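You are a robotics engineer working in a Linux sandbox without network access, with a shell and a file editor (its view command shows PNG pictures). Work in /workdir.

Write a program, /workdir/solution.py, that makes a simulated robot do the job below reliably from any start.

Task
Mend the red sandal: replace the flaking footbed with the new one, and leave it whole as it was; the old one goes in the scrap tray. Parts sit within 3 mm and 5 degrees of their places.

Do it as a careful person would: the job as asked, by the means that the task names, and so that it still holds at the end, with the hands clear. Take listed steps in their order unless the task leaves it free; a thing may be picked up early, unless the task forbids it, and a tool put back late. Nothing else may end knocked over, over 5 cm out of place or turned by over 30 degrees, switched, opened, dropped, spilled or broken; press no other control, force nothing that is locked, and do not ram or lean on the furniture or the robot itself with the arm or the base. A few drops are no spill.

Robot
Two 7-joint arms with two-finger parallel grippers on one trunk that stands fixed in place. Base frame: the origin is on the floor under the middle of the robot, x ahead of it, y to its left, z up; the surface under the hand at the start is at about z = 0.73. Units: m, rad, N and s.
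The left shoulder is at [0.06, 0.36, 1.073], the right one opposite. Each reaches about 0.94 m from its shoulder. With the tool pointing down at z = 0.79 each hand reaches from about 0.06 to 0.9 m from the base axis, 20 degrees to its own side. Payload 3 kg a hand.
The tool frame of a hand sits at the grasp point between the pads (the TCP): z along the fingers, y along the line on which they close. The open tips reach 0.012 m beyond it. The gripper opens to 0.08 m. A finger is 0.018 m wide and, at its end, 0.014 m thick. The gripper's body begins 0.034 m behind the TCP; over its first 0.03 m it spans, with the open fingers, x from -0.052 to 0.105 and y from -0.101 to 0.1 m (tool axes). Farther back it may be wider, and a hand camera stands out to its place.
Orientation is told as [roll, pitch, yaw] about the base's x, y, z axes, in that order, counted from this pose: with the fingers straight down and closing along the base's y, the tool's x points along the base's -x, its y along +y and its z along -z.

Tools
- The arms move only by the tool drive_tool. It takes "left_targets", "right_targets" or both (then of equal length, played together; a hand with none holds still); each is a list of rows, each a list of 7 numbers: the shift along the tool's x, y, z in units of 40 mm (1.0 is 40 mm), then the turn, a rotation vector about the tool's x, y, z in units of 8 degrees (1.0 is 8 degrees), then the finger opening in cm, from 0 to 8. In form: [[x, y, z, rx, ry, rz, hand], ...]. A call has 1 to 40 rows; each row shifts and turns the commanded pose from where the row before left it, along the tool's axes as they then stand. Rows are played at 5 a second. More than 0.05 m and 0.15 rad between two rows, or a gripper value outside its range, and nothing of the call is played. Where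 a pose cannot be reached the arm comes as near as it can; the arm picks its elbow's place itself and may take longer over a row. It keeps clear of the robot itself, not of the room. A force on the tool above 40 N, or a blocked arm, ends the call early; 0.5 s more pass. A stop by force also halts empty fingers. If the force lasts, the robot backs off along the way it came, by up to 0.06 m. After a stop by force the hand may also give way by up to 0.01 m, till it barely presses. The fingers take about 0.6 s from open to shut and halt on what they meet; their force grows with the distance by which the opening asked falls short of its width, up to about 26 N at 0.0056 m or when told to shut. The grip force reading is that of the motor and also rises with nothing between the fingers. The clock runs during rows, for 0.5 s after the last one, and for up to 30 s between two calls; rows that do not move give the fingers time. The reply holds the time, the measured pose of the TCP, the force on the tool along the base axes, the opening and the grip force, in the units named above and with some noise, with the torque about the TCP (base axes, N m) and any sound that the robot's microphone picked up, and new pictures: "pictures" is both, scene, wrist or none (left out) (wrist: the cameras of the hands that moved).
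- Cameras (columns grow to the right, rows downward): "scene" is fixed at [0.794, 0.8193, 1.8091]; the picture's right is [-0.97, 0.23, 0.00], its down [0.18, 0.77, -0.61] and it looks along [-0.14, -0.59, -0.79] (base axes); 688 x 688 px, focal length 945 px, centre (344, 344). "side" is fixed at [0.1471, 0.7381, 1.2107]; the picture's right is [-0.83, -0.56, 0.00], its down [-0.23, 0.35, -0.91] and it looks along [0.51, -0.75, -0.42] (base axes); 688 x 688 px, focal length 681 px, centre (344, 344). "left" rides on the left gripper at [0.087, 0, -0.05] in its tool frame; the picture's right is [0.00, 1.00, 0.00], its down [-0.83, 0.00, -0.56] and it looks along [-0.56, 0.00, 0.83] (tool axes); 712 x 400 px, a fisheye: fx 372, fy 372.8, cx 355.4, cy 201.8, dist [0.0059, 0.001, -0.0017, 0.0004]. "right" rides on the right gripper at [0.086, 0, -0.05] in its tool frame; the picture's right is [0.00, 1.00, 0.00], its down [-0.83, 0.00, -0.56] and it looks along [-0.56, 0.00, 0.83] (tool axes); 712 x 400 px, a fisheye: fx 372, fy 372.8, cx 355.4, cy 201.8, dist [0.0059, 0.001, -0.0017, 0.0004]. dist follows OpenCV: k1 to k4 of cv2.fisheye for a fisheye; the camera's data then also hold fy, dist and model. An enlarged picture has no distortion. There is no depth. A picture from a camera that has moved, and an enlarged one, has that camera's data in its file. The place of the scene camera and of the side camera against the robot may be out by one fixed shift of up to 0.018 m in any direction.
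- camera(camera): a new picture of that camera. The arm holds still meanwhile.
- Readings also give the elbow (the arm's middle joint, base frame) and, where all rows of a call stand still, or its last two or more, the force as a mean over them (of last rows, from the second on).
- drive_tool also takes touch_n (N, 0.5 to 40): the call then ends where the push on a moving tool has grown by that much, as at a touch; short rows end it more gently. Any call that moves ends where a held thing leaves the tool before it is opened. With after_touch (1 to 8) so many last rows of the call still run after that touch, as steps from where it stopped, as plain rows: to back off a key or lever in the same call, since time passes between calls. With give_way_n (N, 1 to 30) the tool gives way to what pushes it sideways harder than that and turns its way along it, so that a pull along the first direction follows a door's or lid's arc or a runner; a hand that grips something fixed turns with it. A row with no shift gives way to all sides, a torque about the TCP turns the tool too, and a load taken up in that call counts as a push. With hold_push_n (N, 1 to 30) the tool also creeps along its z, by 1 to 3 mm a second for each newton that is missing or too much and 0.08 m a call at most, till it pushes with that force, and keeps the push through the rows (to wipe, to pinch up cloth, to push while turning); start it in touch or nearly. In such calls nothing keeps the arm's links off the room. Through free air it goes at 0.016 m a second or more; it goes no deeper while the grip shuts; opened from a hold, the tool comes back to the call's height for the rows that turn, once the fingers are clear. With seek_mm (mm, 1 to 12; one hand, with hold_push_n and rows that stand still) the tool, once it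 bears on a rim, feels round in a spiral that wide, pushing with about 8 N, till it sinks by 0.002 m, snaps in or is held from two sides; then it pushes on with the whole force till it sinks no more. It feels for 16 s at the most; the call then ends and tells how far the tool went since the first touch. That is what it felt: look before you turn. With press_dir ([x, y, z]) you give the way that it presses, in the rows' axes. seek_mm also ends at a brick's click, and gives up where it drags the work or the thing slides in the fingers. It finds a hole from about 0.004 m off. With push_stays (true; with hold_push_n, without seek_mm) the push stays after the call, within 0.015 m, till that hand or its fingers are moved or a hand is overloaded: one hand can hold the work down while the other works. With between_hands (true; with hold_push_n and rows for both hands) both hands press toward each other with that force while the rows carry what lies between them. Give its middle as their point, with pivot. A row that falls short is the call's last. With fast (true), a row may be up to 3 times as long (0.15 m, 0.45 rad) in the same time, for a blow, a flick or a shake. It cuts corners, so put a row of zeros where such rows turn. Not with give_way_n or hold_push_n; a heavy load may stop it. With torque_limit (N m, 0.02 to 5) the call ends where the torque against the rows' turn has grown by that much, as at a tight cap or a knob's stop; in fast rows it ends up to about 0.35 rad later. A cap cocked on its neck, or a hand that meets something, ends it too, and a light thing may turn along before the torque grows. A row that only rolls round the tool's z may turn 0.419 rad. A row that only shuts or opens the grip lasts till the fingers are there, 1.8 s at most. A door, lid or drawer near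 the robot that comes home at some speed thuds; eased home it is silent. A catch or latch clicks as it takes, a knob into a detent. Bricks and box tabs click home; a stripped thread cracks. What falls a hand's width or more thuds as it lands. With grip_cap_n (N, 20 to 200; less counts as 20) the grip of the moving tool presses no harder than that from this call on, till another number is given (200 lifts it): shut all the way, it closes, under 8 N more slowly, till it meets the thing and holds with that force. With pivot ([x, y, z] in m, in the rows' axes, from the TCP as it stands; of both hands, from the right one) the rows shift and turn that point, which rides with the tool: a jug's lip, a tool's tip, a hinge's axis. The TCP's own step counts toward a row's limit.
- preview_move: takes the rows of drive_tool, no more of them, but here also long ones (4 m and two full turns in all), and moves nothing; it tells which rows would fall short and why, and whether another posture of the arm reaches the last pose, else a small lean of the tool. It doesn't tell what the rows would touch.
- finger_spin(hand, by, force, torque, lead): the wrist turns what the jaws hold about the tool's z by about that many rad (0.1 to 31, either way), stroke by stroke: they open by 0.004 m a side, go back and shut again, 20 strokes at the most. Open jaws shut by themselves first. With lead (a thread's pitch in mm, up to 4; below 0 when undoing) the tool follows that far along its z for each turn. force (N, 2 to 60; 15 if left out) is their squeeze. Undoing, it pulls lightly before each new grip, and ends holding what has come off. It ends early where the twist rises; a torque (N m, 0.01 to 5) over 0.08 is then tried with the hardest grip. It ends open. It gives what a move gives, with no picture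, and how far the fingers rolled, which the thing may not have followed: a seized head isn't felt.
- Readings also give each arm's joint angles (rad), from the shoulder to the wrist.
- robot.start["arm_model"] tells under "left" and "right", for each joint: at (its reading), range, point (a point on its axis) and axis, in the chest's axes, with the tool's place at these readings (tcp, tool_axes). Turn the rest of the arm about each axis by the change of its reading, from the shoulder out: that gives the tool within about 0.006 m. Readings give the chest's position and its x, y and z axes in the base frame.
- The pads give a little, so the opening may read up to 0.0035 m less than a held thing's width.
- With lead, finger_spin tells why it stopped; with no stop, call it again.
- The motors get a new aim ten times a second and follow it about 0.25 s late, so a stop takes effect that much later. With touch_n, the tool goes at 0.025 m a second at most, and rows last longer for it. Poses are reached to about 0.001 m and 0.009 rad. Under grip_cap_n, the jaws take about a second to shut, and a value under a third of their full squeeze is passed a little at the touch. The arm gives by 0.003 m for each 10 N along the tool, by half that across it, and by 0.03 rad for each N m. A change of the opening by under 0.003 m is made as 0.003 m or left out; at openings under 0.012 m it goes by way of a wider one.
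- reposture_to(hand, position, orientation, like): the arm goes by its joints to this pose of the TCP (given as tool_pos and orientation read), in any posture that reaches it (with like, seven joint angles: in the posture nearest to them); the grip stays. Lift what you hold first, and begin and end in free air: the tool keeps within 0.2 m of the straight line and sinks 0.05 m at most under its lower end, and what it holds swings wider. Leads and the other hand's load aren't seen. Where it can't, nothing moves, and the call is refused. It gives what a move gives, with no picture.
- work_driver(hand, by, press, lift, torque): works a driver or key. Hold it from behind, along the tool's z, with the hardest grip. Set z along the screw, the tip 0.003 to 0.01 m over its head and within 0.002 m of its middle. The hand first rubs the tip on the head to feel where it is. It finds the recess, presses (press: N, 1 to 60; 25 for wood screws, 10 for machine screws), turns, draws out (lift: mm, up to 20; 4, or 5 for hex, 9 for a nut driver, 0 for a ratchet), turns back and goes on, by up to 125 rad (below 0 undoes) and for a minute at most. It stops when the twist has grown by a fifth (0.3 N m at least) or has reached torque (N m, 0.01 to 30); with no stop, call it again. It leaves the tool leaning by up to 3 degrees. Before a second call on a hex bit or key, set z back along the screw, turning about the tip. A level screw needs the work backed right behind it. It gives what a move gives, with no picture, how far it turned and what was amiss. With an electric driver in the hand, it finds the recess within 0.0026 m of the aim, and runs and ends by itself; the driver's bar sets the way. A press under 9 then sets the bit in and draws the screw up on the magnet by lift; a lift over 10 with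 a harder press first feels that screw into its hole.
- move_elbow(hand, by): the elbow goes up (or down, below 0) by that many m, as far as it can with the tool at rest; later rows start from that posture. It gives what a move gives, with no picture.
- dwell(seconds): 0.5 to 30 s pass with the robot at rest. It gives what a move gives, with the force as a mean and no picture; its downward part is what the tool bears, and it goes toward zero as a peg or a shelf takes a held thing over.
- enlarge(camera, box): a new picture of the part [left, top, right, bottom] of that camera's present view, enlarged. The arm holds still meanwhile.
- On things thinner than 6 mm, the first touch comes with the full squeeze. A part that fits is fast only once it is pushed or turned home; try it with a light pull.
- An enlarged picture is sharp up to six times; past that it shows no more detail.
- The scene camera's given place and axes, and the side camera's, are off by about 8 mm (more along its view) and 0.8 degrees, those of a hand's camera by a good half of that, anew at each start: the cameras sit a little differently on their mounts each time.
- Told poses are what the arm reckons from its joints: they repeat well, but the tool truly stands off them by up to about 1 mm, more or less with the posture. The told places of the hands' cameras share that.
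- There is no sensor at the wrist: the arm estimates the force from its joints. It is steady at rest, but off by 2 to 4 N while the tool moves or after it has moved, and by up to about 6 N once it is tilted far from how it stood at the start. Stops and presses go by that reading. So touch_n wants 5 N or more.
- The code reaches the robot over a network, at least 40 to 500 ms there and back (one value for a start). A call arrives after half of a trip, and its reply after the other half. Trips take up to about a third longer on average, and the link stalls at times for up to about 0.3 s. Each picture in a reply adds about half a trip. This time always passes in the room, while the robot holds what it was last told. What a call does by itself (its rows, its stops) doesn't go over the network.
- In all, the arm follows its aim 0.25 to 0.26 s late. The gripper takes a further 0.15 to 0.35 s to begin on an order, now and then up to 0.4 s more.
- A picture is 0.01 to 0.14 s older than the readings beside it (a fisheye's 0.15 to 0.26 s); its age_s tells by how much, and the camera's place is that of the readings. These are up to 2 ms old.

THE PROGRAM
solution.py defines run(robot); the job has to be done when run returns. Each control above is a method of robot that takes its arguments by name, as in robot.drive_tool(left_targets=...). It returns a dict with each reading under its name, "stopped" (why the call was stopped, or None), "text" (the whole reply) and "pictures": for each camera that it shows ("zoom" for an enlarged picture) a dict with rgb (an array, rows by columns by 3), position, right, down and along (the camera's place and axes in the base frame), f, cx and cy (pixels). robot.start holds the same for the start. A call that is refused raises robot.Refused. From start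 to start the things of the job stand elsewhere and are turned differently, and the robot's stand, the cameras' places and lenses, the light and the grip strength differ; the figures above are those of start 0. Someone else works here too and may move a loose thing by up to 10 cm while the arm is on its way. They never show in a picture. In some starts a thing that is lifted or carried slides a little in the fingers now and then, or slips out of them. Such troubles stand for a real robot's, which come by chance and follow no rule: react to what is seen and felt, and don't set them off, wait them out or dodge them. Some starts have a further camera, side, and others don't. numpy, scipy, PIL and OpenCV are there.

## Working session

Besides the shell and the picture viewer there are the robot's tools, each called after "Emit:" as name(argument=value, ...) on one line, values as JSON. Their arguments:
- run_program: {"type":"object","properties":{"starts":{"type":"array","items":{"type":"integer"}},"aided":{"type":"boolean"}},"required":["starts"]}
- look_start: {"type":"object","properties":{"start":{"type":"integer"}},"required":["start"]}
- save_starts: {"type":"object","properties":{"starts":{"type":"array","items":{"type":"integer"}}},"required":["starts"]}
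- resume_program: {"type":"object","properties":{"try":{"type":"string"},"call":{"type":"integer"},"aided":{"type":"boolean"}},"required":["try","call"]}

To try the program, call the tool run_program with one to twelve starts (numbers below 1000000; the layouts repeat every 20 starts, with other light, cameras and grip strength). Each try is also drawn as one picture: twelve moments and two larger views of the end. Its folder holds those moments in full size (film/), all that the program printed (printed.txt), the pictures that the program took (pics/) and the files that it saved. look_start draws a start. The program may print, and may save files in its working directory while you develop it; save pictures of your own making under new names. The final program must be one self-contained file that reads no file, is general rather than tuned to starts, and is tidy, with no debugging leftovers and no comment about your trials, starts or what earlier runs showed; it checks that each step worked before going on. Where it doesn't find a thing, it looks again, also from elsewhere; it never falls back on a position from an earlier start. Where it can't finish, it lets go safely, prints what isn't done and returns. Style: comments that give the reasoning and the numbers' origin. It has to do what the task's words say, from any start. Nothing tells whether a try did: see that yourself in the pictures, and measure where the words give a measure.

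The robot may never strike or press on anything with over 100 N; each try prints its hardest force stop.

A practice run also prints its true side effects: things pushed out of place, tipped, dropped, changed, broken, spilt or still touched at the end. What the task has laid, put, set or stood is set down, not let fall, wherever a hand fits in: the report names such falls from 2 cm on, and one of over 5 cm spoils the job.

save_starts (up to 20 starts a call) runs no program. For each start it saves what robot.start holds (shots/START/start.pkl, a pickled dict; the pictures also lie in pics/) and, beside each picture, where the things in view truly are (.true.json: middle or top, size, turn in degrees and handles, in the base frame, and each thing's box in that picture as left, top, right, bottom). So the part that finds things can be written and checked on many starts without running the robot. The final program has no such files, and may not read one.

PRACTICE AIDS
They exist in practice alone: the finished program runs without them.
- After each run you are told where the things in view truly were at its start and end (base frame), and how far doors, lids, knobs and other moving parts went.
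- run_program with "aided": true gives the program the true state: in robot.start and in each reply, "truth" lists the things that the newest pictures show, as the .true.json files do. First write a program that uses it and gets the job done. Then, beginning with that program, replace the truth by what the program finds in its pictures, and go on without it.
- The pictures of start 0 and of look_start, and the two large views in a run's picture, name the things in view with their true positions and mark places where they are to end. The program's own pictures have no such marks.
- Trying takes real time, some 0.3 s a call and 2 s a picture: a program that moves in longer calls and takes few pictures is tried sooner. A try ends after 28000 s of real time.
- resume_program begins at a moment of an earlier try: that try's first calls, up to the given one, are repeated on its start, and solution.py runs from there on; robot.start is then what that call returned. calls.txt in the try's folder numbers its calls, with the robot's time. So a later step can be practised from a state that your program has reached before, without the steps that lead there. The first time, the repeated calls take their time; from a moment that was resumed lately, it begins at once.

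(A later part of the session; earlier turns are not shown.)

Emit:
run_program(starts=[0,1,2,3,4,6,8,9,10], aided=true)

```text
start 0: the program ran to its end; ended at 1064 s after 602 calls; force stops 0; side effects: none; picture: runs/025_start0/film.png
truly, at the start (base frame, m): red sandal sole middle [0.611, 0.072, 0.747], turned -92.0 degrees; new footbed middle [0.622, 0.34, 0.748], turned 0.0 degrees; heel pad middle [0.613, 0.162, 0.757], turned -92.0 degrees; toe strap middle [0.609, 0.017, 0.775], turned -92.0 degrees; ankle strap middle [0.613, 0.15, 0.786], turned -92.0 degrees; brass cap middle [0.551, 0.019, 0.763], turned -92.0 degrees; brass cap middle [0.667, 0.015, 0.763], turned -92.0 degrees; brass cap middle [0.563, 0.133, 0.763], turned -92.0 degrees; brass cap middle [0.661, 0.13, 0.763], turned -92.0 degrees; flaking footbed middle [0.611, 0.072, 0.751], turned -92.0 degrees; scrap tray top [0.584, -0.197, 0.734], turned -95.0 degrees; scrap tray middle [0.584, -0.197, 0.745], turned -95.0 degrees
truly, at the end (base frame, m): red sandal sole middle [0.608, 0.072, 0.747], turned -90.0 degrees; new footbed middle [0.608, 0.072, 0.751], turned -90.0 degrees; heel pad middle [0.607, 0.162, 0.757], turned -98.0 degrees; toe strap middle [0.608, 0.017, 0.775], turned -91.0 degrees; ankle strap middle [0.607, 0.149, 0.786], turned -90.0 degrees; brass cap middle [0.55, 0.017, 0.763], turned -75.0 degrees; brass cap middle [0.666, 0.017, 0.763], turned -84.0 degrees; brass cap middle [0.559, 0.132, 0.763], turned -90.0 degrees; brass cap middle [0.657, 0.132, 0.763], turned -90.0 degrees; flaking footbed middle [0.584, -0.196, 0.736], turned -4.0 degrees; scrap tray top [0.584, -0.197, 0.734], turned -95.0 degrees; scrap tray middle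 [0.584, -0.197, 0.745], turned -95.0 degrees; leaflet middle [0.879, 0.112, 0.863], turned -88.0 degrees
Setback: induced slip.
Setback: induced slip.
Setback: the left front cap missed its post.
Done.

start 1: the program ran to its end; ended at 861 s after 538 calls; force stops 0; side effects: none; picture: runs/025_start1/film.png
truly, at the start (base frame, m): red sandal sole middle [0.614, -0.073, 0.747], turned -103.0 degrees; new footbed middle [0.672, 0.19, 0.748], turned 0.0 degrees; heel pad middle [0.634, 0.015, 0.757], turned -103.0 degrees; toe strap middle [0.602, -0.126, 0.775], turned -103.0 degrees; ankle strap middle [0.631, 0.003, 0.786], turned -103.0 degrees; brass cap middle [0.545, -0.113, 0.763], turned -103.0 degrees; brass cap middle [0.658, -0.139, 0.763], turned -103.0 degrees; brass cap middle [0.58, -0.003, 0.763], turned -103.0 degrees; brass cap middle [0.675, -0.025, 0.763], turned -103.0 degrees; flaking footbed middle [0.614, -0.073, 0.751], turned -103.0 degrees; scrap tray top [0.641, -0.385, 0.734], turned -103.0 degrees; scrap tray middle [0.641, -0.385, 0.745], turned -103.0 degrees
truly, at the end (base frame, m): red sandal sole middle [0.614, -0.073, 0.747], turned -102.0 degrees; new footbed middle [0.614, -0.072, 0.751], turned -102.0 degrees; heel pad middle [0.632, 0.016, 0.757], turned -99.0 degrees; toe strap middle [0.603, -0.127, 0.775], turned -103.0 degrees; ankle strap middle [0.63, 0.004, 0.786], turned -101.0 degrees; brass cap middle [0.546, -0.114, 0.763], turned -102.0 degrees; brass cap middle [0.66, -0.139, 0.763], turned -102.0 degrees; brass cap middle [0.579, -0.004, 0.763], turned -102.0 degrees; brass cap middle [0.675, -0.024, 0.763], turned -101.0 degrees; flaking footbed middle [0.641, -0.384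, 0.736], turned -13.0 degrees; scrap tray top [0.641, -0.385, 0.734], turned -103.0 degrees; scrap tray middle [0.641, -0.385, 0.745], turned -103.0 degrees
Setback: induced slip.
Setback: induced slip.
Done.

start 2: the program ran to its end; ended at 859 s after 452 calls; force stops 1, the hardest at 40 N; side effects: none; picture: runs/025_start2/film.png
truly, at the start (base frame, m): red sandal sole middle [0.614, 0.106, 0.747], turned -121.0 degrees; new footbed middle [0.672, 0.34, 0.748], turned 0.0 degrees; heel pad middle [0.661, 0.184, 0.757], turned -121.0 degrees; toe strap middle [0.586, 0.059, 0.775], turned -121.0 degrees; ankle strap middle [0.654, 0.173, 0.786], turned -121.0 degrees; brass cap middle [0.536, 0.089, 0.763], turned -121.0 degrees; brass cap middle [0.636, 0.029, 0.763], turned -121.0 degrees; brass cap middle [0.603, 0.183, 0.763], turned -121.0 degrees; brass cap middle [0.687, 0.133, 0.763], turned -121.0 degrees; flaking footbed middle [0.614, 0.106, 0.751], turned -121.0 degrees; scrap tray top [0.581, -0.23, 0.734], turned -78.0 degrees; scrap tray middle [0.581, -0.23, 0.745], turned -78.0 degrees; leaflet middle [0.909, 0.026, 0.863], turned -94.0 degrees
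truly, at the end (base frame, m): red sandal sole middle [0.5, 0.002, 0.747], turned -2.0 degrees; new footbed middle [0.672, 0.34, 0.748], turned 0.0 degrees; heel pad middle [0.41, 0.005, 0.757], turned -14.0 degrees; toe strap middle [0.555, -0.001, 0.775], turned -2.0 degrees; ankle strap middle [0.423, 0.005, 0.786], turned -2.0 degrees; brass cap middle [0.553, -0.058, 0.763], turned -2.0 degrees; brass cap middle [0.557, 0.058, 0.764], turned 2.0 degrees; brass cap middle [0.438, -0.045, 0.763], turned -2.0 degrees; brass cap middle [0.43, 0.106, 0.736], turned -2.0 degrees; flaking footbed middle [0.501, 0.002, 0.751], turned -2.0 degrees; scrap tray top [0.581, -0.23, 0.734], turned -78.0 degrees; scrap tray middle [0.581, -0.23, 0.745], turned -78.0 degrees
Setback: the left front cap did not pop off.
Setback: the left front cap did not pop off.
Setback: the left front cap did not pop off.
Setback: the left front cap did not pop off.
Setback: the left front cap did not pop off.
Setback: the left front cap did not pop off.
Not done: take off the left front cap, take off the right rear cap, take off the right front cap, take off the ankle strap, take off the toe strap, take off the heel pad, throw out the old footbed, put on the new footbed, put on the heel pad, put on the toe strap, put on the ankle strap, put on the right front cap, put on the right rear cap, put on the left front cap, put on the left rear cap, put back the sandal

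start 3: the program ran to its end; ended at 1507 s after 782 calls; force stops 1, the hardest at 40 N; side effects: none; picture: runs/025_start3/film.png
truly, at the start (base frame, m): red sandal sole middle [0.671, 0.091, 0.747], turned -90.0 degrees; new footbed middle [0.672, 0.34, 0.748], turned 0.0 degrees; heel pad middle [0.671, 0.182, 0.757], turned -90.0 degrees; toe strap middle [0.671, 0.037, 0.775], turned -90.0 degrees; ankle strap middle [0.671, 0.169, 0.786], turned -90.0 degrees; brass cap middle [0.613, 0.036, 0.763], turned -90.0 degrees; brass cap middle [0.729, 0.037, 0.763], turned -90.0 degrees; brass cap middle [0.622, 0.151, 0.763], turned -90.0 degrees; brass cap middle [0.72, 0.152, 0.763], turned -90.0 degrees; flaking footbed middle [0.671, 0.092, 0.751], turned -90.0 degrees; scrap tray top [0.665, -0.249, 0.734], turned -79.0 degrees; scrap tray middle [0.665, -0.249, 0.745], turned -79.0 degrees
truly, at the end (base frame, m): red sandal sole middle [0.669, 0.093, 0.747], turned -89.0 degrees; new footbed middle [0.669, 0.093, 0.751], turned -88.0 degrees; heel pad middle [0.665, 0.183, 0.757], turned -20.0 degrees; toe strap middle [0.671, 0.038, 0.775], turned -89.0 degrees; ankle strap middle [0.666, 0.171, 0.786], turned -88.0 degrees; brass cap middle [0.612, 0.037, 0.763], turned -95.0 degrees; brass cap middle [0.728, 0.04, 0.763], turned -90.0 degrees; brass cap middle [0.619, 0.152, 0.763], turned -89.0 degrees; brass cap middle [0.717, 0.154, 0.763], turned -88.0 degrees; flaking footbed middle [0.665, -0.249, 0.736], turned 11.0 degrees; scrap tray top [0.665, -0.249, 0.734], turned -79.0 degrees; scrap tray middle [0.665, -0.249, 0.745], turned -79.0 degrees
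Setback: induced slip.
Setback: no grip on the heel pad serves.
Setback: induced slip.
Setback: the right hand was stopped (stopped in row 8 (right hand): the force on the tool passed its limit at 40 N (the readings are from after the stop); the commanded pose is now the measured one).
Setback: the fingers missed the heel pad.
Done.

start 4: the program ran to its end; ended at 861 s after 552 calls; force stops 0; side effects: none; picture: runs/025_start4/film.png
truly, at the start (base frame, m): red sandal sole middle [0.548, -0.086, 0.747], turned -63.0 degrees; new footbed middle [0.622, 0.24, 0.748], turned 0.0 degrees; heel pad middle [0.507, -0.006, 0.757], turned -63.0 degrees; toe strap middle [0.573, -0.135, 0.775], turned -63.0 degrees; ankle strap middle [0.513, -0.016, 0.786], turned -63.0 degrees; brass cap middle [0.521, -0.161, 0.763], turned -63.0 degrees; brass cap middle [0.625, -0.108, 0.763], turned -63.0 degrees; brass cap middle [0.477, -0.054, 0.763], turned -63.0 degrees; brass cap middle [0.564, -0.01, 0.763], turned -63.0 degrees; flaking footbed middle [0.548, -0.086, 0.751], turned -63.0 degrees; scrap tray top [0.673, -0.357, 0.734], turned -87.0 degrees; leaflet middle [0.87, 0.044, 0.863], turned -89.0 degrees; scrap tray middle [0.673, -0.357, 0.745], turned -87.0 degrees
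truly, at the end (base frame, m): red sandal sole middle [0.547, -0.086, 0.747], turned -62.0 degrees; new footbed middle [0.546, -0.086, 0.751], turned -62.0 degrees; heel pad middle [0.503, -0.008, 0.757], turned -63.0 degrees; toe strap middle [0.572, -0.135, 0.775], turned -63.0 degrees; ankle strap middle [0.51, -0.018, 0.786], turned -62.0 degrees; brass cap middle [0.521, -0.162, 0.763], turned -61.0 degrees; brass cap middle [0.624, -0.108, 0.763], turned -63.0 degrees; brass cap middle [0.475, -0.056, 0.763], turned -62.0 degrees; brass cap middle [0.562, -0.01, 0.763], turned -62.0 degrees; flaking footbed middle [0.671, -0.358, 0.736], turned 3.0 degrees; scrap tray top [0.673, -0.357, 0.734], turned -87.0 degrees; scrap tray middle [0.673, -0.357, 0.745], turned -87.0 degrees
Setback: induced slip.
Setback: induced slip.
Done.

start 6: the program ran to its end; ended at 960 s after 641 calls; force stops 0; side effects: none; picture: runs/025_start6/film.png
truly, at the start (base frame, m): red sandal sole middle [0.502, 0.025, 0.747], turned -95.0 degrees; new footbed middle [0.622, 0.34, 0.748], turned 0.0 degrees; heel pad middle [0.51, 0.114, 0.757], turned -95.0 degrees; toe strap middle [0.498, -0.03, 0.775], turned -95.0 degrees; ankle strap middle [0.509, 0.102, 0.786], turned -95.0 degrees; brass cap middle [0.44, -0.025, 0.763], turned -95.0 degrees; brass cap middle [0.556, -0.035, 0.763], turned -95.0 degrees; brass cap middle [0.459, 0.089, 0.763], turned -95.0 degrees; brass cap middle [0.556, 0.08, 0.763], turned -95.0 degrees; flaking footbed middle [0.502, 0.025, 0.751], turned -95.0 degrees; scrap tray top [0.613, -0.249, 0.734], turned -101.0 degrees; scrap tray middle [0.613, -0.249, 0.745], turned -101.0 degrees; leaflet middle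 [0.875, 0.112, 0.863], turned -85.0 degrees
truly, at the end (base frame, m): red sandal sole middle [0.502, 0.026, 0.747], turned -94.0 degrees; new footbed middle [0.501, 0.025, 0.751], turned -94.0 degrees; heel pad middle [0.506, 0.115, 0.757], turned -95.0 degrees; toe strap middle [0.498, -0.029, 0.775], turned -94.0 degrees; ankle strap middle [0.506, 0.103, 0.786], turned -93.0 degrees; brass cap middle [0.441, -0.026, 0.763], turned -68.0 degrees; brass cap middle [0.556, -0.033, 0.763], turned -93.0 degrees; brass cap middle [0.457, 0.089, 0.763], turned -88.0 degrees; brass cap middle [0.554, 0.083, 0.763], turned -94.0 degrees; flaking footbed middle [0.614, -0.247, 0.736], turned -11.0 degrees; scrap tray top [0.613, -0.249, 0.734], turned -101.0 degrees; scrap tray middle [0.613, -0.249, 0.745], turned -101.0 degrees; leaflet middle [0.875, 0.112, 0.863], turned -85.0 degrees
Setback: the sandal is not where it was.
Setback: the scrap tray is not where it was.
Setback: no grip on the right rear cap serves.
Done.

start 8: the program ran to its end; ended at 860 s after 506 calls; force stops 0; side effects: none; picture: runs/025_start8/film.png
truly, at the start (base frame, m): red sandal sole middle [0.443, 0.11, 0.747], turned -47.0 degrees; new footbed middle [0.622, 0.34, 0.748], turned 0.0 degrees; heel pad middle [0.381, 0.175, 0.757], turned -47.0 degrees; toe strap middle [0.481, 0.07, 0.775], turned -47.0 degrees; ankle strap middle [0.39, 0.167, 0.786], turned -47.0 degrees; brass cap middle [0.439, 0.03, 0.763], turned -47.0 degrees; brass cap middle [0.523, 0.11, 0.763], turned -47.0 degrees; brass cap middle [0.366, 0.12, 0.763], turned -47.0 degrees; brass cap middle [0.438, 0.187, 0.763], turned -47.0 degrees; flaking footbed middle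 [0.443, 0.11, 0.751], turned -47.0 degrees; scrap tray top [0.535, -0.226, 0.734], turned -73.0 degrees; scrap tray middle [0.535, -0.226, 0.745], turned -73.0 degrees
truly, at the end (base frame, m): red sandal sole middle [0.589, 0.019, 0.747], turned 0.0 degrees; new footbed middle [0.622, 0.34, 0.748], turned 0.0 degrees; heel pad middle [0.498, 0.018, 0.757], turned -4.0 degrees; toe strap middle [0.644, 0.019, 0.775], turned 0.0 degrees; ankle strap middle [0.51, 0.019, 0.786], turned 0.0 degrees; brass cap middle [0.644, -0.04, 0.763], turned 0.0 degrees; brass cap middle [0.55, 0.12, 0.736], turned -1.0 degrees; brass cap middle [0.379, -0.061, 0.736], turned 136.0 degrees; brass cap middle [0.475, 0.105, 0.736], turned -1.0 degrees; flaking footbed middle [0.589, 0.019, 0.751], turned 0.0 degrees; scrap tray top [0.535, -0.226, 0.734], turned -73.0 degrees; scrap tray middle [0.535, -0.226, 0.745], turned -73.0 degrees; leaflet middle [0.889, 0.199, 0.863], turned -93.0 degrees
Setback: induced slip.
Setback: induced slip.
Setback: the right rear cap cannot be stood up.
Setback: the right hand fell short.
Setback: the right hand fell short.
Setback: the right hand fell short.
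Setback: the right hand fell short.
Not done: take off the right rear cap, take off the right front cap, take off the ankle strap, take off the toe strap, take off the heel pad, throw out the old footbed, put on the new footbed, put on the heel pad, put on the toe strap, put on the ankle strap, put on the right front cap, put on the right rear cap, put on the left front cap, put on the left rear cap, put back the sandal

start 9: the program ran to its end; ended at 1048 s after 567 calls; force stops 1, the hardest at 40 N; side effects: none; picture: runs/025_start9/film.png
truly, at the start (base frame, m): red sandal sole middle [0.554, 0.012, 0.747], turned -55.0 degrees; new footbed middle [0.672, 0.24, 0.748], turned 0.0 degrees; heel pad middle [0.502, 0.086, 0.757], turned -55.0 degrees; toe strap middle [0.586, -0.032, 0.775], turned -55.0 degrees; ankle strap middle [0.509, 0.076, 0.786], turned -55.0 degrees; brass cap middle [0.538, -0.066, 0.763], turned -55.0 degrees; brass cap middle [0.633, 0.001, 0.763], turned -55.0 degrees; brass cap middle [0.479, 0.033, 0.763], turned -55.0 degrees; brass cap middle [0.559, 0.09, 0.763], turned -55.0 degrees; flaking footbed middle [0.554, 0.012, 0.751], turned -55.0 degrees; scrap tray top [0.614, -0.335, 0.734], turned -103.0 degrees; scrap tray middle [0.614, -0.335, 0.745], turned -103.0 degrees; leaflet middle [0.931, 0.035, 0.863], turned -92.0 degrees
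truly, at the end (base frame, m): red sandal sole middle [0.629, -0.011, 0.747], turned -1.0 degrees; new footbed middle [0.628, -0.011, 0.751], turned -1.0 degrees; heel pad middle [0.538, -0.009, 0.757], turned -5.0 degrees; toe strap middle [0.684, -0.012, 0.775], turned 0.0 degrees; ankle strap middle [0.551, -0.01, 0.786], turned -1.0 degrees; brass cap middle [0.683, -0.07, 0.763], turned 1.0 degrees; brass cap middle [0.521, 0.106, 0.736], turned -2.0 degrees; brass cap middle [0.466, -0.077, 0.737], turned 41.0 degrees; brass cap middle [0.445, 0.106, 0.736], turned -1.0 degrees; flaking footbed middle [0.613, -0.334, 0.736], turned -13.0 degrees; scrap tray top [0.614, -0.335, 0.734], turned -103.0 degrees; scrap tray middle [0.614, -0.335, 0.745], turned -103.0 degrees
Setback: the right hand was stopped (stopped in row 5 (right hand): the held thing left the tool; the commanded pose is now the measured one).
Setback: the right hand was stopped (stopped in row 8 (right hand): the held thing left the tool; the commanded pose is now the measured one).
Setback: induced slip.
Setback: the right rear cap cannot be stood up.
Setback: the right rear cap cannot be stood up.
Setback: the right rear cap cannot be stood up.
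Setback: the right rear cap cannot be stood up.
Setback: the right rear cap cannot be stood up.
Not done: put on the right rear cap, put on the left front cap, put on the left rear cap, put back the sandal

start 10: the program ran to its end; ended at 926 s after 365 calls; force stops 0; side effects: none; picture: runs/025_start10/film.png
truly, at the start (base frame, m): red sandal sole middle [0.505, 0.047, 0.747], turned -112.0 degrees; new footbed middle [0.622, 0.34, 0.748], turned 0.0 degrees; heel pad middle [0.539, 0.13, 0.757], turned -112.0 degrees; toe strap middle [0.485, -0.004, 0.775], turned -112.0 degrees; ankle strap middle [0.534, 0.119, 0.786], turned -112.0 degrees; brass cap middle [0.431, 0.018, 0.763], turned -112.0 degrees; brass cap middle [0.539, -0.026, 0.763], turned -112.0 degrees; brass cap middle [0.482, 0.121, 0.763], turned -112.0 degrees; brass cap middle [0.573, 0.084, 0.763], turned -112.0 degrees; flaking footbed middle [0.505, 0.047, 0.751], turned -112.0 degrees; scrap tray top [0.618, -0.223, 0.734], turned -95.0 degrees; scrap tray middle [0.618, -0.223, 0.745], turned -95.0 degrees; leaflet middle [0.878, 0.132, 0.863], turned -90.0 degrees
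truly, at the end (base frame, m): red sandal sole middle [0.5, 0.013, 0.747], turned -3.0 degrees; new footbed middle [0.622, 0.34, 0.748], turned 0.0 degrees; heel pad middle [0.411, 0.019, 0.757], turned -10.0 degrees; toe strap middle [0.555, 0.009, 0.775], turned -3.0 degrees; ankle strap middle [0.363, 0.081, 0.768], turned 50.0 degrees; brass cap middle [0.61, -0.075, 0.736], turned 87.0 degrees; brass cap middle [0.61, 0.089, 0.736], turned -3.0 degrees; brass cap middle [0.4, -0.075, 0.736], turned -3.0 degrees; brass cap middle [0.49, 0.09, 0.736], turned -3.0 degrees; flaking footbed middle [0.5, 0.013, 0.751], turned -3.0 degrees; scrap tray top [0.618, -0.223, 0.734], turned -95.0 degrees; scrap tray middle [0.618, -0.223, 0.745], turned -95.0 degrees; leaflet middle [0.878, 0.132, 0.863], turned -90.0 degrees
Setback: induced slip.
Setback: the ankle strap is not to be found.
Setback: the ankle strap is not to be found.
Setback: the ankle strap is not to be found.
Setback: the ankle strap is not to be found.
Setback: the ankle strap is not to be found.
Not done: take off the ankle strap, take off the toe strap, take off the heel pad, throw out the old footbed, put on the new footbed, put on the heel pad, put on the toe strap, put on the ankle strap, put on the right front cap, put on the right rear cap, put on the left front cap, put on the left rear cap, put back the sandal
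```

```bash
cd /workdir; ls; ls runs | tail -20; wc -c src/*; cat dev/build.sh; cat dev/lg.sh
```

```text
dev
pics
runs
shots
solution.py
src
start0
024_start1
024_start10
024_start11
024_start2
024_start3
024_start4
024_start5
024_start6
024_start7
024_start8
024_start9
025_start0
025_start1
025_start10
025_start2
025_start3
025_start4
025_start6
025_start8
025_start9
 9163 src/a_geom.py
 6330 src/b_parts.py
17782 src/c_view.py
12106 src/d_hand.py
 9171 src/e_scene.py
33928 src/f_job.py
88480 total
#!/bin/bash
cd /workdir
python3 - "$@" <<'P'
import glob,sys
s='\n\n'.join(open(f).read().rstrip('\n')+'\n' for f in sorted(glob.glob('src/[a-z]_*.py')))
for f in sys.argv[1:]: s+=open('dev/'+f+'.py').read()
open('solution.py','w').write(s); compile(s,'solution.py','exec')
P
#!/bin/bash
# lg.sh run from-pattern n
grep -v 'fit.*detect\|reposture\|gaps\|settle\|clearance\|ELBOW' /workdir/runs/$1/spy.txt | awk -v p="$2" -v k="${4:-1}" '$0~p{c++} c>=k' | cut -c1-${W:-170} | head -$3
```

```bash
cd /workdir; head -c 24000 src/f_job.py
```

```text
# ---------------------------------------------------------------------------------------------
# The job
# ---------------------------------------------------------------------------------------------

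# From 70 mm back along the fingers, a gripping place lies in the middle of the hand's picture.
BACK = shift(z=-70 * MM)
# A mesh at its true pose has about half of its outline on edges, a misplaced one under a third.
SEEN, SURE = 0.3, 0.38
# Spreads, shifts then turns. A thing that lies flat is sought this far around where it was:
FLAT = np.array([3 * MM, 3 * MM, 0.7 * MM, 0.15 * DEG, 0.15 * DEG, 2 * DEG])
# In the tool frame, a part sits about as it was gripped, or it has slid between the pads
# and turned about the line that joins them; in the other ways they keep it.
FIRM = np.array([1 * MM, 0.7 * MM, 0.1 * MM, 0.7 * DEG, 1 * DEG, 1 * DEG])
SLID = np.array([3 * MM, 0.7 * MM, 4 * MM, 0.7 * DEG, 4 * DEG, 1 * DEG])
# Points across the top of the tray, which keep a leaning hand's camera from dipping into it.
TRAY_LID = level(np.mgrid[-0.15:0.151:0.015, -0.09:0.091:0.015].reshape(2, -1).T, 0.035)
NOTHING = np.zeros((0, 3))
# Leaning further than this, a part lies on its side or is upside down.
TOPPLED = 50 * DEG
ATTEMPTS = 6


class Job:
    def __init__(self, robot):
        readings = dict(robot.start)
        self.hands = self.left, self.right = Hand(robot, readings, 'left'), Hand(robot, readings, 'right')
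        self.scene = Scene()
        self.setbacks = Setback, robot.Refused
        self.random = np.random.default_rng(0)
        # How often the present step has failed, and where the sandal stood at first.
        self.attempt, self.home = 0, None

    def other(self, hand):
        return self.right if hand is self.left else self.left

    # ----- getting about

    def is_clear(self, pose, cloud, opening, margin=1.5 * MM):
        """Whether a hand at a pose keeps off the table and off the points of a cloud."""
        boxes = hand_boxes(opening)
        return apply(pose, corners(boxes))[:, 2].min() > self.scene.height and clearance(boxes, pose, cloud) > margin

    def travel(self, hand, goal, land=True):
        """Go up, across and, to land, down to a pose. The way is no higher than it takes to
        pass everything: what slips out of the fingers then has the least way to fall."""
        other = self.other(hand)
        shell = np.concatenate([np.linspace(*corners(box[None]).reshape(2, 4, 3), 8) for box in hand_boxes(other.opening)])
        cloud = np.vstack([self.scene.cloud(hand.load), apply(other.pose, shell.reshape(-1, 3))])
        boxes = hand_boxes(max(hand.opening, hand.gap))
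        if hand.load:
            held = apply(hand.hold, hand.load.mesh.vertices)
            boxes = np.concatenate([boxes, [[held.min(0), held.max(0)]]])
        start, margin = hand.pose, (7 if hand.load else 15) * MM
        for height in min(start[2, 3], goal[2, 3]) + 0.004 * np.arange(36) ** 1.3:
            A, B = (raised(T, max(height - T[2, 3], 0)) for T in (start, goal))
            if all(clearance(boxes, T, cloud) > margin for T in [A] + hand.path(A, B, 15 * MM)):
                return hand.move(A, B, goal if land else B)
        raise Setback(f'the {hand.name} hand finds no clear way')

    def rest(self, hand):
        """Take an idle hand up and to its own side, straight ahead of its shoulder."""
        home = shift(0.57, hand.side * 0.34, TABLE_HEIGHT + 0.28) @ pointing(hand.easy_yaw)
        if distance(hand.pose, home) > 0.02:
            self.travel(hand, home)
            hand.swing_elbow()

    # ----- seeing

    def look(self, hand, thing=None):
        """Views from where the hand is, with a closer one of a thing that is small."""
        if hand.load:
            self.scene.put(hand.load, hand.pose @ hand.hold)
        return hand.look(thing.mesh, thing.pose) if thing else hand.look()

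    def survey(self):
        """Pictures of the whole table from 0.42 m. The hands stay above 1.03 m, over the
        leaflet, and apart. The fingers hide other spots each time, and others at each attempt."""
        views = []
        for hand in self.hands:
            yaw = -hand.side * (self.attempt % 3) * 20 * DEG
            for x, y, elevation in ((0.82, 0.18, 70), (0.62, 0.32, 85), (0.40, 0.24, 85)) if not hand.load else ():
                self.travel(hand, aimed([x, hand.side * y, TABLE_HEIGHT], yaw, elevation * DEG, 0.42))
                views += hand.look()
        return views

    def look_around(self, hand, thing):
        """Views of a thing from 0.28 m and from three sides, as far as the hand gets there."""
        views = []
        self.rest(self.other(hand))
        for yaw in np.array([45, -45, -135]) + (self.attempt % 3 and self.random.uniform(-30, 30)):
            pose = aimed(thing.centre, hand.side * yaw * DEG, 70 * DEG, 0.28)
            if self.is_clear(pose, self.scene.cloud(), hand.opening, 0.02) and hand.can_reach([pose]):
                with suppress(Setback):
                    self.travel(hand, pose)
                    hand.swing_elbow()
                    views += self.look(hand, thing)
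        return views

    def detect(self, thing, views, rests, heights, reach=np.inf):
        """Search pictures for a thing in one of the resting poses, at any yaw, at about one of the
        heights over the table and within reach of where it was. Returns the best pose and its support."""
        scene, mesh = self.scene, thing.mesh
        loose = self.home is not None and thing in scene.parts
        others = scene.shapes(thing) if loose else []
        twins = [part.centre for part in scene.parts if loose and part is not thing]
        pitch = np.clip(mesh.radius / 8, 4 * MM, 15 * MM)
        stride = max(10 * DEG, pitch / mesh.radius)
        grid = np.mgrid[0.2:1.0:pitch, -0.7:0.7:pitch].reshape(2, -1).T
        if reach < np.inf:
            grid = grid[np.linalg.norm(grid - thing.centre[:2], axis=1) < reach + pitch]
        if thing in scene.caps:
            grid = grid[cKDTree(np.array(twins)[:, :2]).query(grid)[0] > 10 * MM]
        guesses = [(0.0, thing.pose), (0.0, scene.sandal.pose @ thing.seat)] if loose else []
        for height in heights:
            places = level(grid, scene.height + height)
            if thing.round:
                # It makes much the same spot however it lies, which spares the search elsewhere.
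                spots = [pose[:3, 3] for _, pose in candidates(mesh, views, np.eye(4), np.zeros(1), places, 4)]
                places = places[cKDTree(spots).query(places)[0] < 12 * MM]
            for rest in rests:
                yaws = np.arange(0, 2 * np.pi / (thing.symmetry if abs(rest[2, 2]) > 0.99 else 1), stride)
                guesses += candidates(mesh, views, rest, yaws, places, 3 if len(rests) < 5 else 1)
        spreads = [np.array([pitch / 2, pitch / 2, 3 * MM, 0.1 * DEG, 0.1 * DEG, 0.4 * stride]),
                   np.array([pitch / 2, pitch / 2, 6 * MM, 6 * DEG, 6 * DEG, 0.4 * stride])][:1 + loose]
        fits = [(thing.pose, 0.0, -np.inf)]
        for score, guess in guesses:
            pose, support = fit_tightest(mesh, guess, views, spreads, shift(*apply(guess, mesh.centre)), others)
            # A footbed also fits the other one and the sole, a cap any of its three twins.
            if not loose or (roofed(apply(pose, mesh.skin[:100]), others).mean() < 0.5
                             and np.linalg.norm(twins - apply(pose, mesh.centre), axis=1).min() > 8 * MM):
                fits.append((pose, support, score))
        pose, support, _ = max(fits, key=lambda f: f[1] + 0.2 * f[2] / len(views))
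        if thing.pose is not None and lean(pose) < 45 * DEG:
            # Of the turns that look alike, it keeps the one nearest to what it had.
            pose = min((pose @ turn(z=2 * np.pi * k / thing.symmetry) for k in range(thing.symmetry)),
                       key=lambda T: abs(wrap(heading(T) - heading(thing.pose))))
        return pose, support

    def track(self, thing, views):
        """Correct a thing's pose by new views; a seated part goes with the whole sandal. The
        tray shows hardly more than its rim, which does not tell its height."""
        scene = self.scene
        thing = scene.sandal if thing in scene.seated else thing
        pose, spread = thing.pose, FLAT * [1, 1, 1, 1, 1, not thing.round]
        if thing is scene.tray:
            pose, spread = shift(*pose[:2, 3], scene.height) @ turn(z=heading(pose)), FLAT * [1, 1, 0, 0, 0, 1]
        pose, support = fit(thing.mesh, pose, views, spread, others=scene.shapes(thing))
        thing.lost = support < SEEN
        if thing.lost:
            raise Setback(f'{thing.name} is not where it was')
        scene.put(thing, pose)

    def get_bearings(self, sandal):
        """Find the things, learn how the cameras sit, and map the table."""
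        scene = self.scene
        views = self.survey()
        for hand in self.hands:
            own = [view for view in views if view.camera is hand.camera]
            hand.camera.learn_tint(own)
            calibrate(own)
        for thing, height in ((sandal, 0), (scene.tray, 0), (scene.new, 16 * MM)):
            pose, support = self.detect(thing, views, [np.eye(4)], [height])
            if support < SEEN:
                raise Setback(f'{thing.name} is not to be seen')
            scene.put(thing, pose)
        scene.map_table(views)
        # Seen from opposite sides, an error in a camera's axes cannot pass for a shift.
        close = [view for hand in self.hands for view in self.look_around(hand, sandal)]
        if len(close) < 4:
            raise Setback('the sandal cannot be seen from enough sides')
        pose = calibrate(close, sandal.mesh, sandal.pose)
        if any(fit(sandal.mesh, pose, [view], FLAT / 5)[1] < SEEN for view in close):
            raise Setback('the pictures do not agree on the sandal')
        scene.height = pose[2, 3]
        scene.put(sandal, shift(*pose[:3, 3]) @ turn(z=heading(pose)))
        self.track(scene.tray, views)
        self.track(scene.new, views)
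        self.home, scene.stand = sandal.pose, scene.new.pose

    # ----- gripping

    def choose(self, part, targets, grips, hands=None, avoid=NOTHING):
        """The first target, with the best hand and grip, for which the hand fits and reaches
        at both ends. At the target it also keeps off the points to avoid. Best is an early grip
        with 5 mm of room, a wrist far from its stops, and the hand on whose side the work is.
        If a step keeps failing, chance varies the choice."""
        cloud = self.scene.cloud(part)
        usable = [(0.1 * rank + (not self.is_clear(part.pose @ grip, cloud, part.opening, 5 * MM))
                   + (self.attempt > 1) * self.random.random(), grip)
                  for rank, grip in enumerate(grips) if self.is_clear(part.pose @ grip, cloud, part.opening)]
        cloud, previews = np.vstack([cloud, avoid]), 0
        for target in islice(targets, 400 if usable else 0):
            def cost(option):
                hand, rank, grip = option
                middle = (part.pose[1, 3] + target[1, 3]) / 2 - self.scene.sandal.pose[1, 3]
                twist = max(abs(hand.angles(T @ grip)[2] - hand.easy_yaw) for T in (part.pose, target))
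                return rank + 2 * max(twist - 100 * DEG, 0) + 20 * max(-hand.side * middle, 0)

            fitting = [(rank, grip) for rank, grip in usable if self.is_clear(target @ grip, cloud, part.opening)]
            for hand, _, grip in sorted(((hand, *option) for hand in hands or self.hands for option in fitting), key=cost):
                self.rest(self.other(hand))
                if hand.can_reach([part.pose @ grip @ BACK, part.pose @ grip, target @ grip]):
                    return hand, grip, target
                previews += 1
            if previews > 60:
                break
        raise Cramped(f'no grip on {part.name} serves')

    def take_hold(self, hand, part, grip):
        """Look at a part from above its grip, go down on it and shut the fingers. Where the
        other hand is to come close, the elbow goes out to make room for its forearm."""
        hand.opening = part.opening
        self.travel(hand, part.pose @ grip @ BACK)
        hand.swing_elbow(0.5 if self.scene.is_fast(part) else 0)
        self.track(part, self.look(hand, None if part in self.scene.seated else part))
        pose = part.pose @ grip
        hand.move(pose @ shift(z=-55 * MM))
        if hand.creep(pose):
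            raise Setback(f'something is in the way at {part.name}')
        hand.settle(pose, 0.8 * MM)
        hand.set_fingers(0)
        if abs(hand.gap - part.width) > 4 * MM:
            raise Setback(f'the fingers missed {part.name}')
        hand.load, hand.hold = part, inv(hand.pose) @ part.pose

    def hold_down(self, holder, cap):
        """Bear on the toe strap with shut fingertips, leaning away from the hand at the cap.
        The nearer to the cap, the less the sandal levers; this leaves 12 mm between the hands."""
        x, y = (0, -6) if cap.seat[0, 3] > 0 else (-7, 8)
        tilt = (35 + 6 * (self.attempt % 2)) * DEG
        spot = (self.scene.toe.pose @ shift(x * MM, -holder.side * y * MM, 41 * MM)
                @ pointing(-holder.side * 90 * DEG, tilt) @ shift(-9 * MM, 0, -FINGERTIP))
        holder.opening = 0
        self.travel(holder, spot @ BACK)
        holder.move(spot @ shift(z=-15 * MM))
        holder.move(raised(spot, 2 * MM), stride=4 * MM)
        if holder.press(9, 12 * MM) < 6:
            raise Setback('the sandal cannot be held down')

    def pick(self, part, targets, grips=None, avoid=NOTHING):
        """Grip a part and draw it straight up, 2 mm past the posts' tips; returns the hand and
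        the target that it can bring the part to. A cap holds on with about 10 N, more than the
        sandal weighs, so the other hand holds the sandal down meanwhile."""
        scene, fast, hands = self.scene, self.scene.is_fast(part), None
        if fast:
            part.pose = scene.sandal.pose @ part.seat
            grips, hands = part.grips[:1], [self.left if part.seat[1, 3] > 0 else self.right]
        hand, grip, target = self.choose(part, targets, grips or part.grips, hands, avoid)
        self.take_hold(hand, part, grip)
        holder = self.other(hand)
        if fast:
            self.hold_down(holder, part)
        low, hand.sounds = hand.pose, ''
        if fast:
            # The sandal levers the pull threefold onto the holder, which may just trip the 40 N stop.
            hand.drive(hand.path(low, raised(low, 8 * MM), 1.2 * MM))
            if part in scene.seated and 'pop' not in hand.sounds:
                hand.creep(low)
                raise Setback(f'{part.name} did not pop off')
        if hand.drive(hand.path(hand.pose, raised(low, 17 * MM), 2 * MM)):
            raise Setback(f'{part.name} did not come up')
        scene.set_seated(part, False)
        if fast:
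            holder.move(raised(holder.pose, 6 * MM), stride=2 * MM)
            holder.move(holder.pose @ BACK)
            self.rest(holder)
        if abs(hand.gap - part.width) > 5 * MM:
            raise Setback(f'{part.name} slipped in the fingers')
        return hand, target

    def see_hold(self, hand, views):
        """Measure how the part sits in the fingers; returns whether it is seen there. The foam
        pad is squashed to their opening, which reads 1.4 mm less than the width they hold."""
        scene, part, tool = self.scene, hand.load, views[0].tool
        squash = np.diag([1, (hand.gap + 1.4 * MM) / (36 * MM) if part is scene.pad else 1, 1, 1])
        for spreads in ((FIRM, SLID), (SLID, SLID * [3, 1, 2, 1, 4, 1])):
            pose, support = fit_tightest(part.mesh, tool @ squash @ hand.hold, views, spreads, tool @ squash,
                                         scene.shapes(part, scene.sandal))
            if support > SEEN:
                hand.hold = inv(tool @ squash) @ pose
                part.pose = tool @ hand.hold
                return True
        return False

    def let_go(self, hand):
        """Open, back off along the fingers and look at the part from there."""
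        part = hand.load
        self.scene.put(part, hand.pose @ hand.hold)
        hand.load = None
        hand.set_fingers(part.opening)
        hand.move(hand.pose @ BACK, stride=15 * MM)
        return self.look(hand, part)

    # ----- moving parts

    def hover(self, hand, base, place):
        """Bring the held part over a place on the sandal or the tray, 7 mm higher than posts
        and rim, and measure both. The new footbed will hide the sole, so it stops short first."""
        part = hand.load

        def over():
            return raised(base.pose @ place, 41 * MM - place[2, 3]) @ inv(hand.hold)

        if part is self.scene.new:
            self.travel(hand, shift(y=hand.side * 0.11) @ over(), land=False)
            views = self.look(hand)
            self.see_hold(hand, views)
            self.track(base, views)
        self.travel(hand, over())
        views = self.look(hand, part)
        if not self.see_hold(hand, views):
            raise Setback(f'{part.name} is not to be seen in the fingers')
        if part is not self.scene.new:
            self.track(base, views)
        # Fingertips that come 2 mm too deep at the very end only stop the hand that much early.
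        if not self.is_clear(raised(base.pose @ place @ inv(hand.hold), 2 * MM), self.scene.cloud(part), part.opening, 0):
            raise Setback(f'{part.name} has slid too far in the fingers')
        hand.move(over())
        hand.settle(over(), 0.35 * MM)

    def free_places(self, part, roomy=False):
        """Poses on bare table with 35 mm of room around the part, the nearest or the roomiest
        first. A strap is too tall to pass a footbed over, so it keeps off the lane between tray
        and new footbed; and its grips allow no other yaw, so it keeps a hand's span from the leaflet."""
        scene = self.scene
        room = scene.room(part)
        pitch = 0.045 if roomy else 0.015
        places = level(np.mgrid[0.28:0.8:pitch, -0.6:0.6:pitch].reshape(2, -1).T, scene.height)
        places = places[room(places) > 35 * MM]
        cost = np.linalg.norm(places - part.pose[:3, 3], axis=1) - 10 * roomy * room(places)
        if part in (scene.toe, scene.ankle):
            lane = np.linspace(scene.sandal.pose[:3, 3], [scene.tray.pose[:3, 3], scene.new.pose[:3, 3]], 30)
            cost += 4 * np.maximum(0.18 - cKDTree(lane.reshape(-1, 3)).query(places)[0], 0)
            cost += 4 * np.maximum(0.21 - cKDTree(scene.fixtures).query(places)[0], 0)
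        upright = turn(z=heading(part.pose))
        outline = apply(upright, part.mesh.cloud[::len(part.mesh.cloud) // 100 + 1])
        for place in places[np.argsort(cost)]:
            if room(outline + place).min() > 35 * MM:
                for yaw in (0, 90, -90, 180) if part.round or roomy else (0,):
                    yield shift(*place) @ upright @ turn(z=yaw * DEG)

    def tray_places(self, part):
        """Poses along the middle of the tray, the lesser turn first. The fingertips reach 6.5 mm
        below a footbed, so it is let go 9 mm over the tray's floor, which is 4 mm thick."""
        return sorted((self.scene.tray.pose @ shift(z=13 * MM) @ turn(z=yaw) for yaw in (0, np.pi)),
                      key=lambda T: angle(T, part.pose))

    def put_down(self, hand, target):
        """Lower the held part to 1 mm over a pose, or till it or the hand is about to touch."""
        part = hand.load

        def release():
            pose = raised(target, MM) @ inv(hand.hold)
            lowest = apply(pose, corners(hand_boxes(part.opening)))[:, 2].min()
            return raised(pose, max(self.scene.height + MM - lowest, 0))

        self.travel(hand, raised(release(), 10 * MM))
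        self.see_hold(hand, self.look(hand, part))
        hand.creep(release())
        views = self.let_go(hand)
        part.pose = target
        return views

    def set_aside(self, part):
        """Take a part off the sandal and stand it on the table."""
        hand, target = self.pick(part, self.free_places(part), avoid=apply(self.scene.tray.pose, TRAY_LID))
        self.track(part, self.put_down(hand, target))

    def scrap(self, part):
        """Lay the old footbed in the tray."""
        tray = self.scene.tray
        if self.scene.is_scrapped():
            return
        hand, target = self.pick(part, self.tray_places(part))
        place = inv(tray.pose) @ target
        self.hover(hand, tray, place)
        views = self.put_down(hand, tray.pose @ place)
        part.pose = tray.pose @ raised(place, -9 * MM)
        self.track(part, views)
        self.track(tray, views)
        if not self.scene.is_scrapped():
            raise Setback(f'{part.name} does not lie in the tray')

    def put_on(self, part):
        """Lower a part onto its posts, or the pad into its hole; press a cap till it clicks."""
        scene, sandal = self.scene, self.scene.sandal
        if part in scene.seated:
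            return
        turns = sorted(wrap(np.arange(part.symmetry) * 2 * np.pi / part.symmetry), key=abs) if part.round else [0]
        hand, target = self.pick(part, [sandal.pose @ part.seat @ turn(z=a) for a in turns])
        place = inv(sandal.pose) @ target
        self.hover(hand, sandal, place)
        goal = sandal.pose @ place @ inv(hand.hold)
        if part in scene.caps:
            hand.sounds = ''
            hand.creep(raised(goal, 2.5 * MM))
            if distance(hand.pose, goal) > 5 * MM:
                raise Setback(f'{part.name} missed its post')
            force = hand.press(20, 12 * MM, until='snap')
            # The arm has given by 0.3 mm for each newton, and would jump when the fingers open.
            hand.move(raised(hand.pose, max(force, 0) * 0.3 * MM))
            if 'snap' not in hand.sounds:
                raise Setback(f'{part.name} did not click')
        else:
            hand.creep(goal)
            # The holes have 0.7 mm of play. If one catches on a post's tip, feel around for it.
            for offset in circle(0, 0, MM, 4):
                if distance(hand.pose, goal) > 4 * MM and hand.gap > part.width / 2:
                    aim = shift(*offset) @ goal
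                    hand.move(raised(aim, hand.pose[2, 3] - goal[2, 3] + 4 * MM), stride=2 * MM)
                    hand.creep(aim)
            if distance(hand.pose, goal) > 4 * MM:
                raise Setback(f'{part.name} does not go down on its seat')
        views = self.let_go(hand)
        scene.set_seated(part, True)
        self.track(part, views)
        spread = np.array([1 * MM, 1 * MM, 1.5 * MM, 1.5 * DEG, 1.5 * DEG, 1 * DEG * (not part.round)])
        part.pose, support = fit(part.mesh, part.pose, views, spread, others=scene.shapes(part))
        good = support > SEEN and scene.sits_right(part)
        scene.put(sandal, sandal.pose)
        if not good:
            raise Setback(f'{part.name} does not seem to sit right')

    # ----- sliding the sandal

    def rooms(self, stations):
        """The room around the sandal at stations (x, y, yaw)."""
        sandal = self.scene.sandal
        outline = sandal.mesh.cloud[::25, :2] @ [1, 1j]
        points = outline * np.exp(1j * stations[..., 2:]) + stations[..., :1] + 1j * stations[..., 1:2]
        return self.scene.room(sandal)(np.stack([points.real, points.imag], -1)).min(-1)

    def route(self, goal):
        """Poses of the sandal on a way with one bend that keeps clear of everything."""
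        pose = self.scene.sandal.pose
        start, end = station(pose), station(goal)
        end[2] = wrap(end[2], start[2])
        bends = start + self.random.random((150, 3)) * (end - start) + self.random.normal(size=(150, 3)) * [0.04, 0.04, 0.1]
        ways = np.concatenate([np.linspace(start, bends, 15), np.linspace(bends, end, 15)]).swapaxes(0, 1)
  
```

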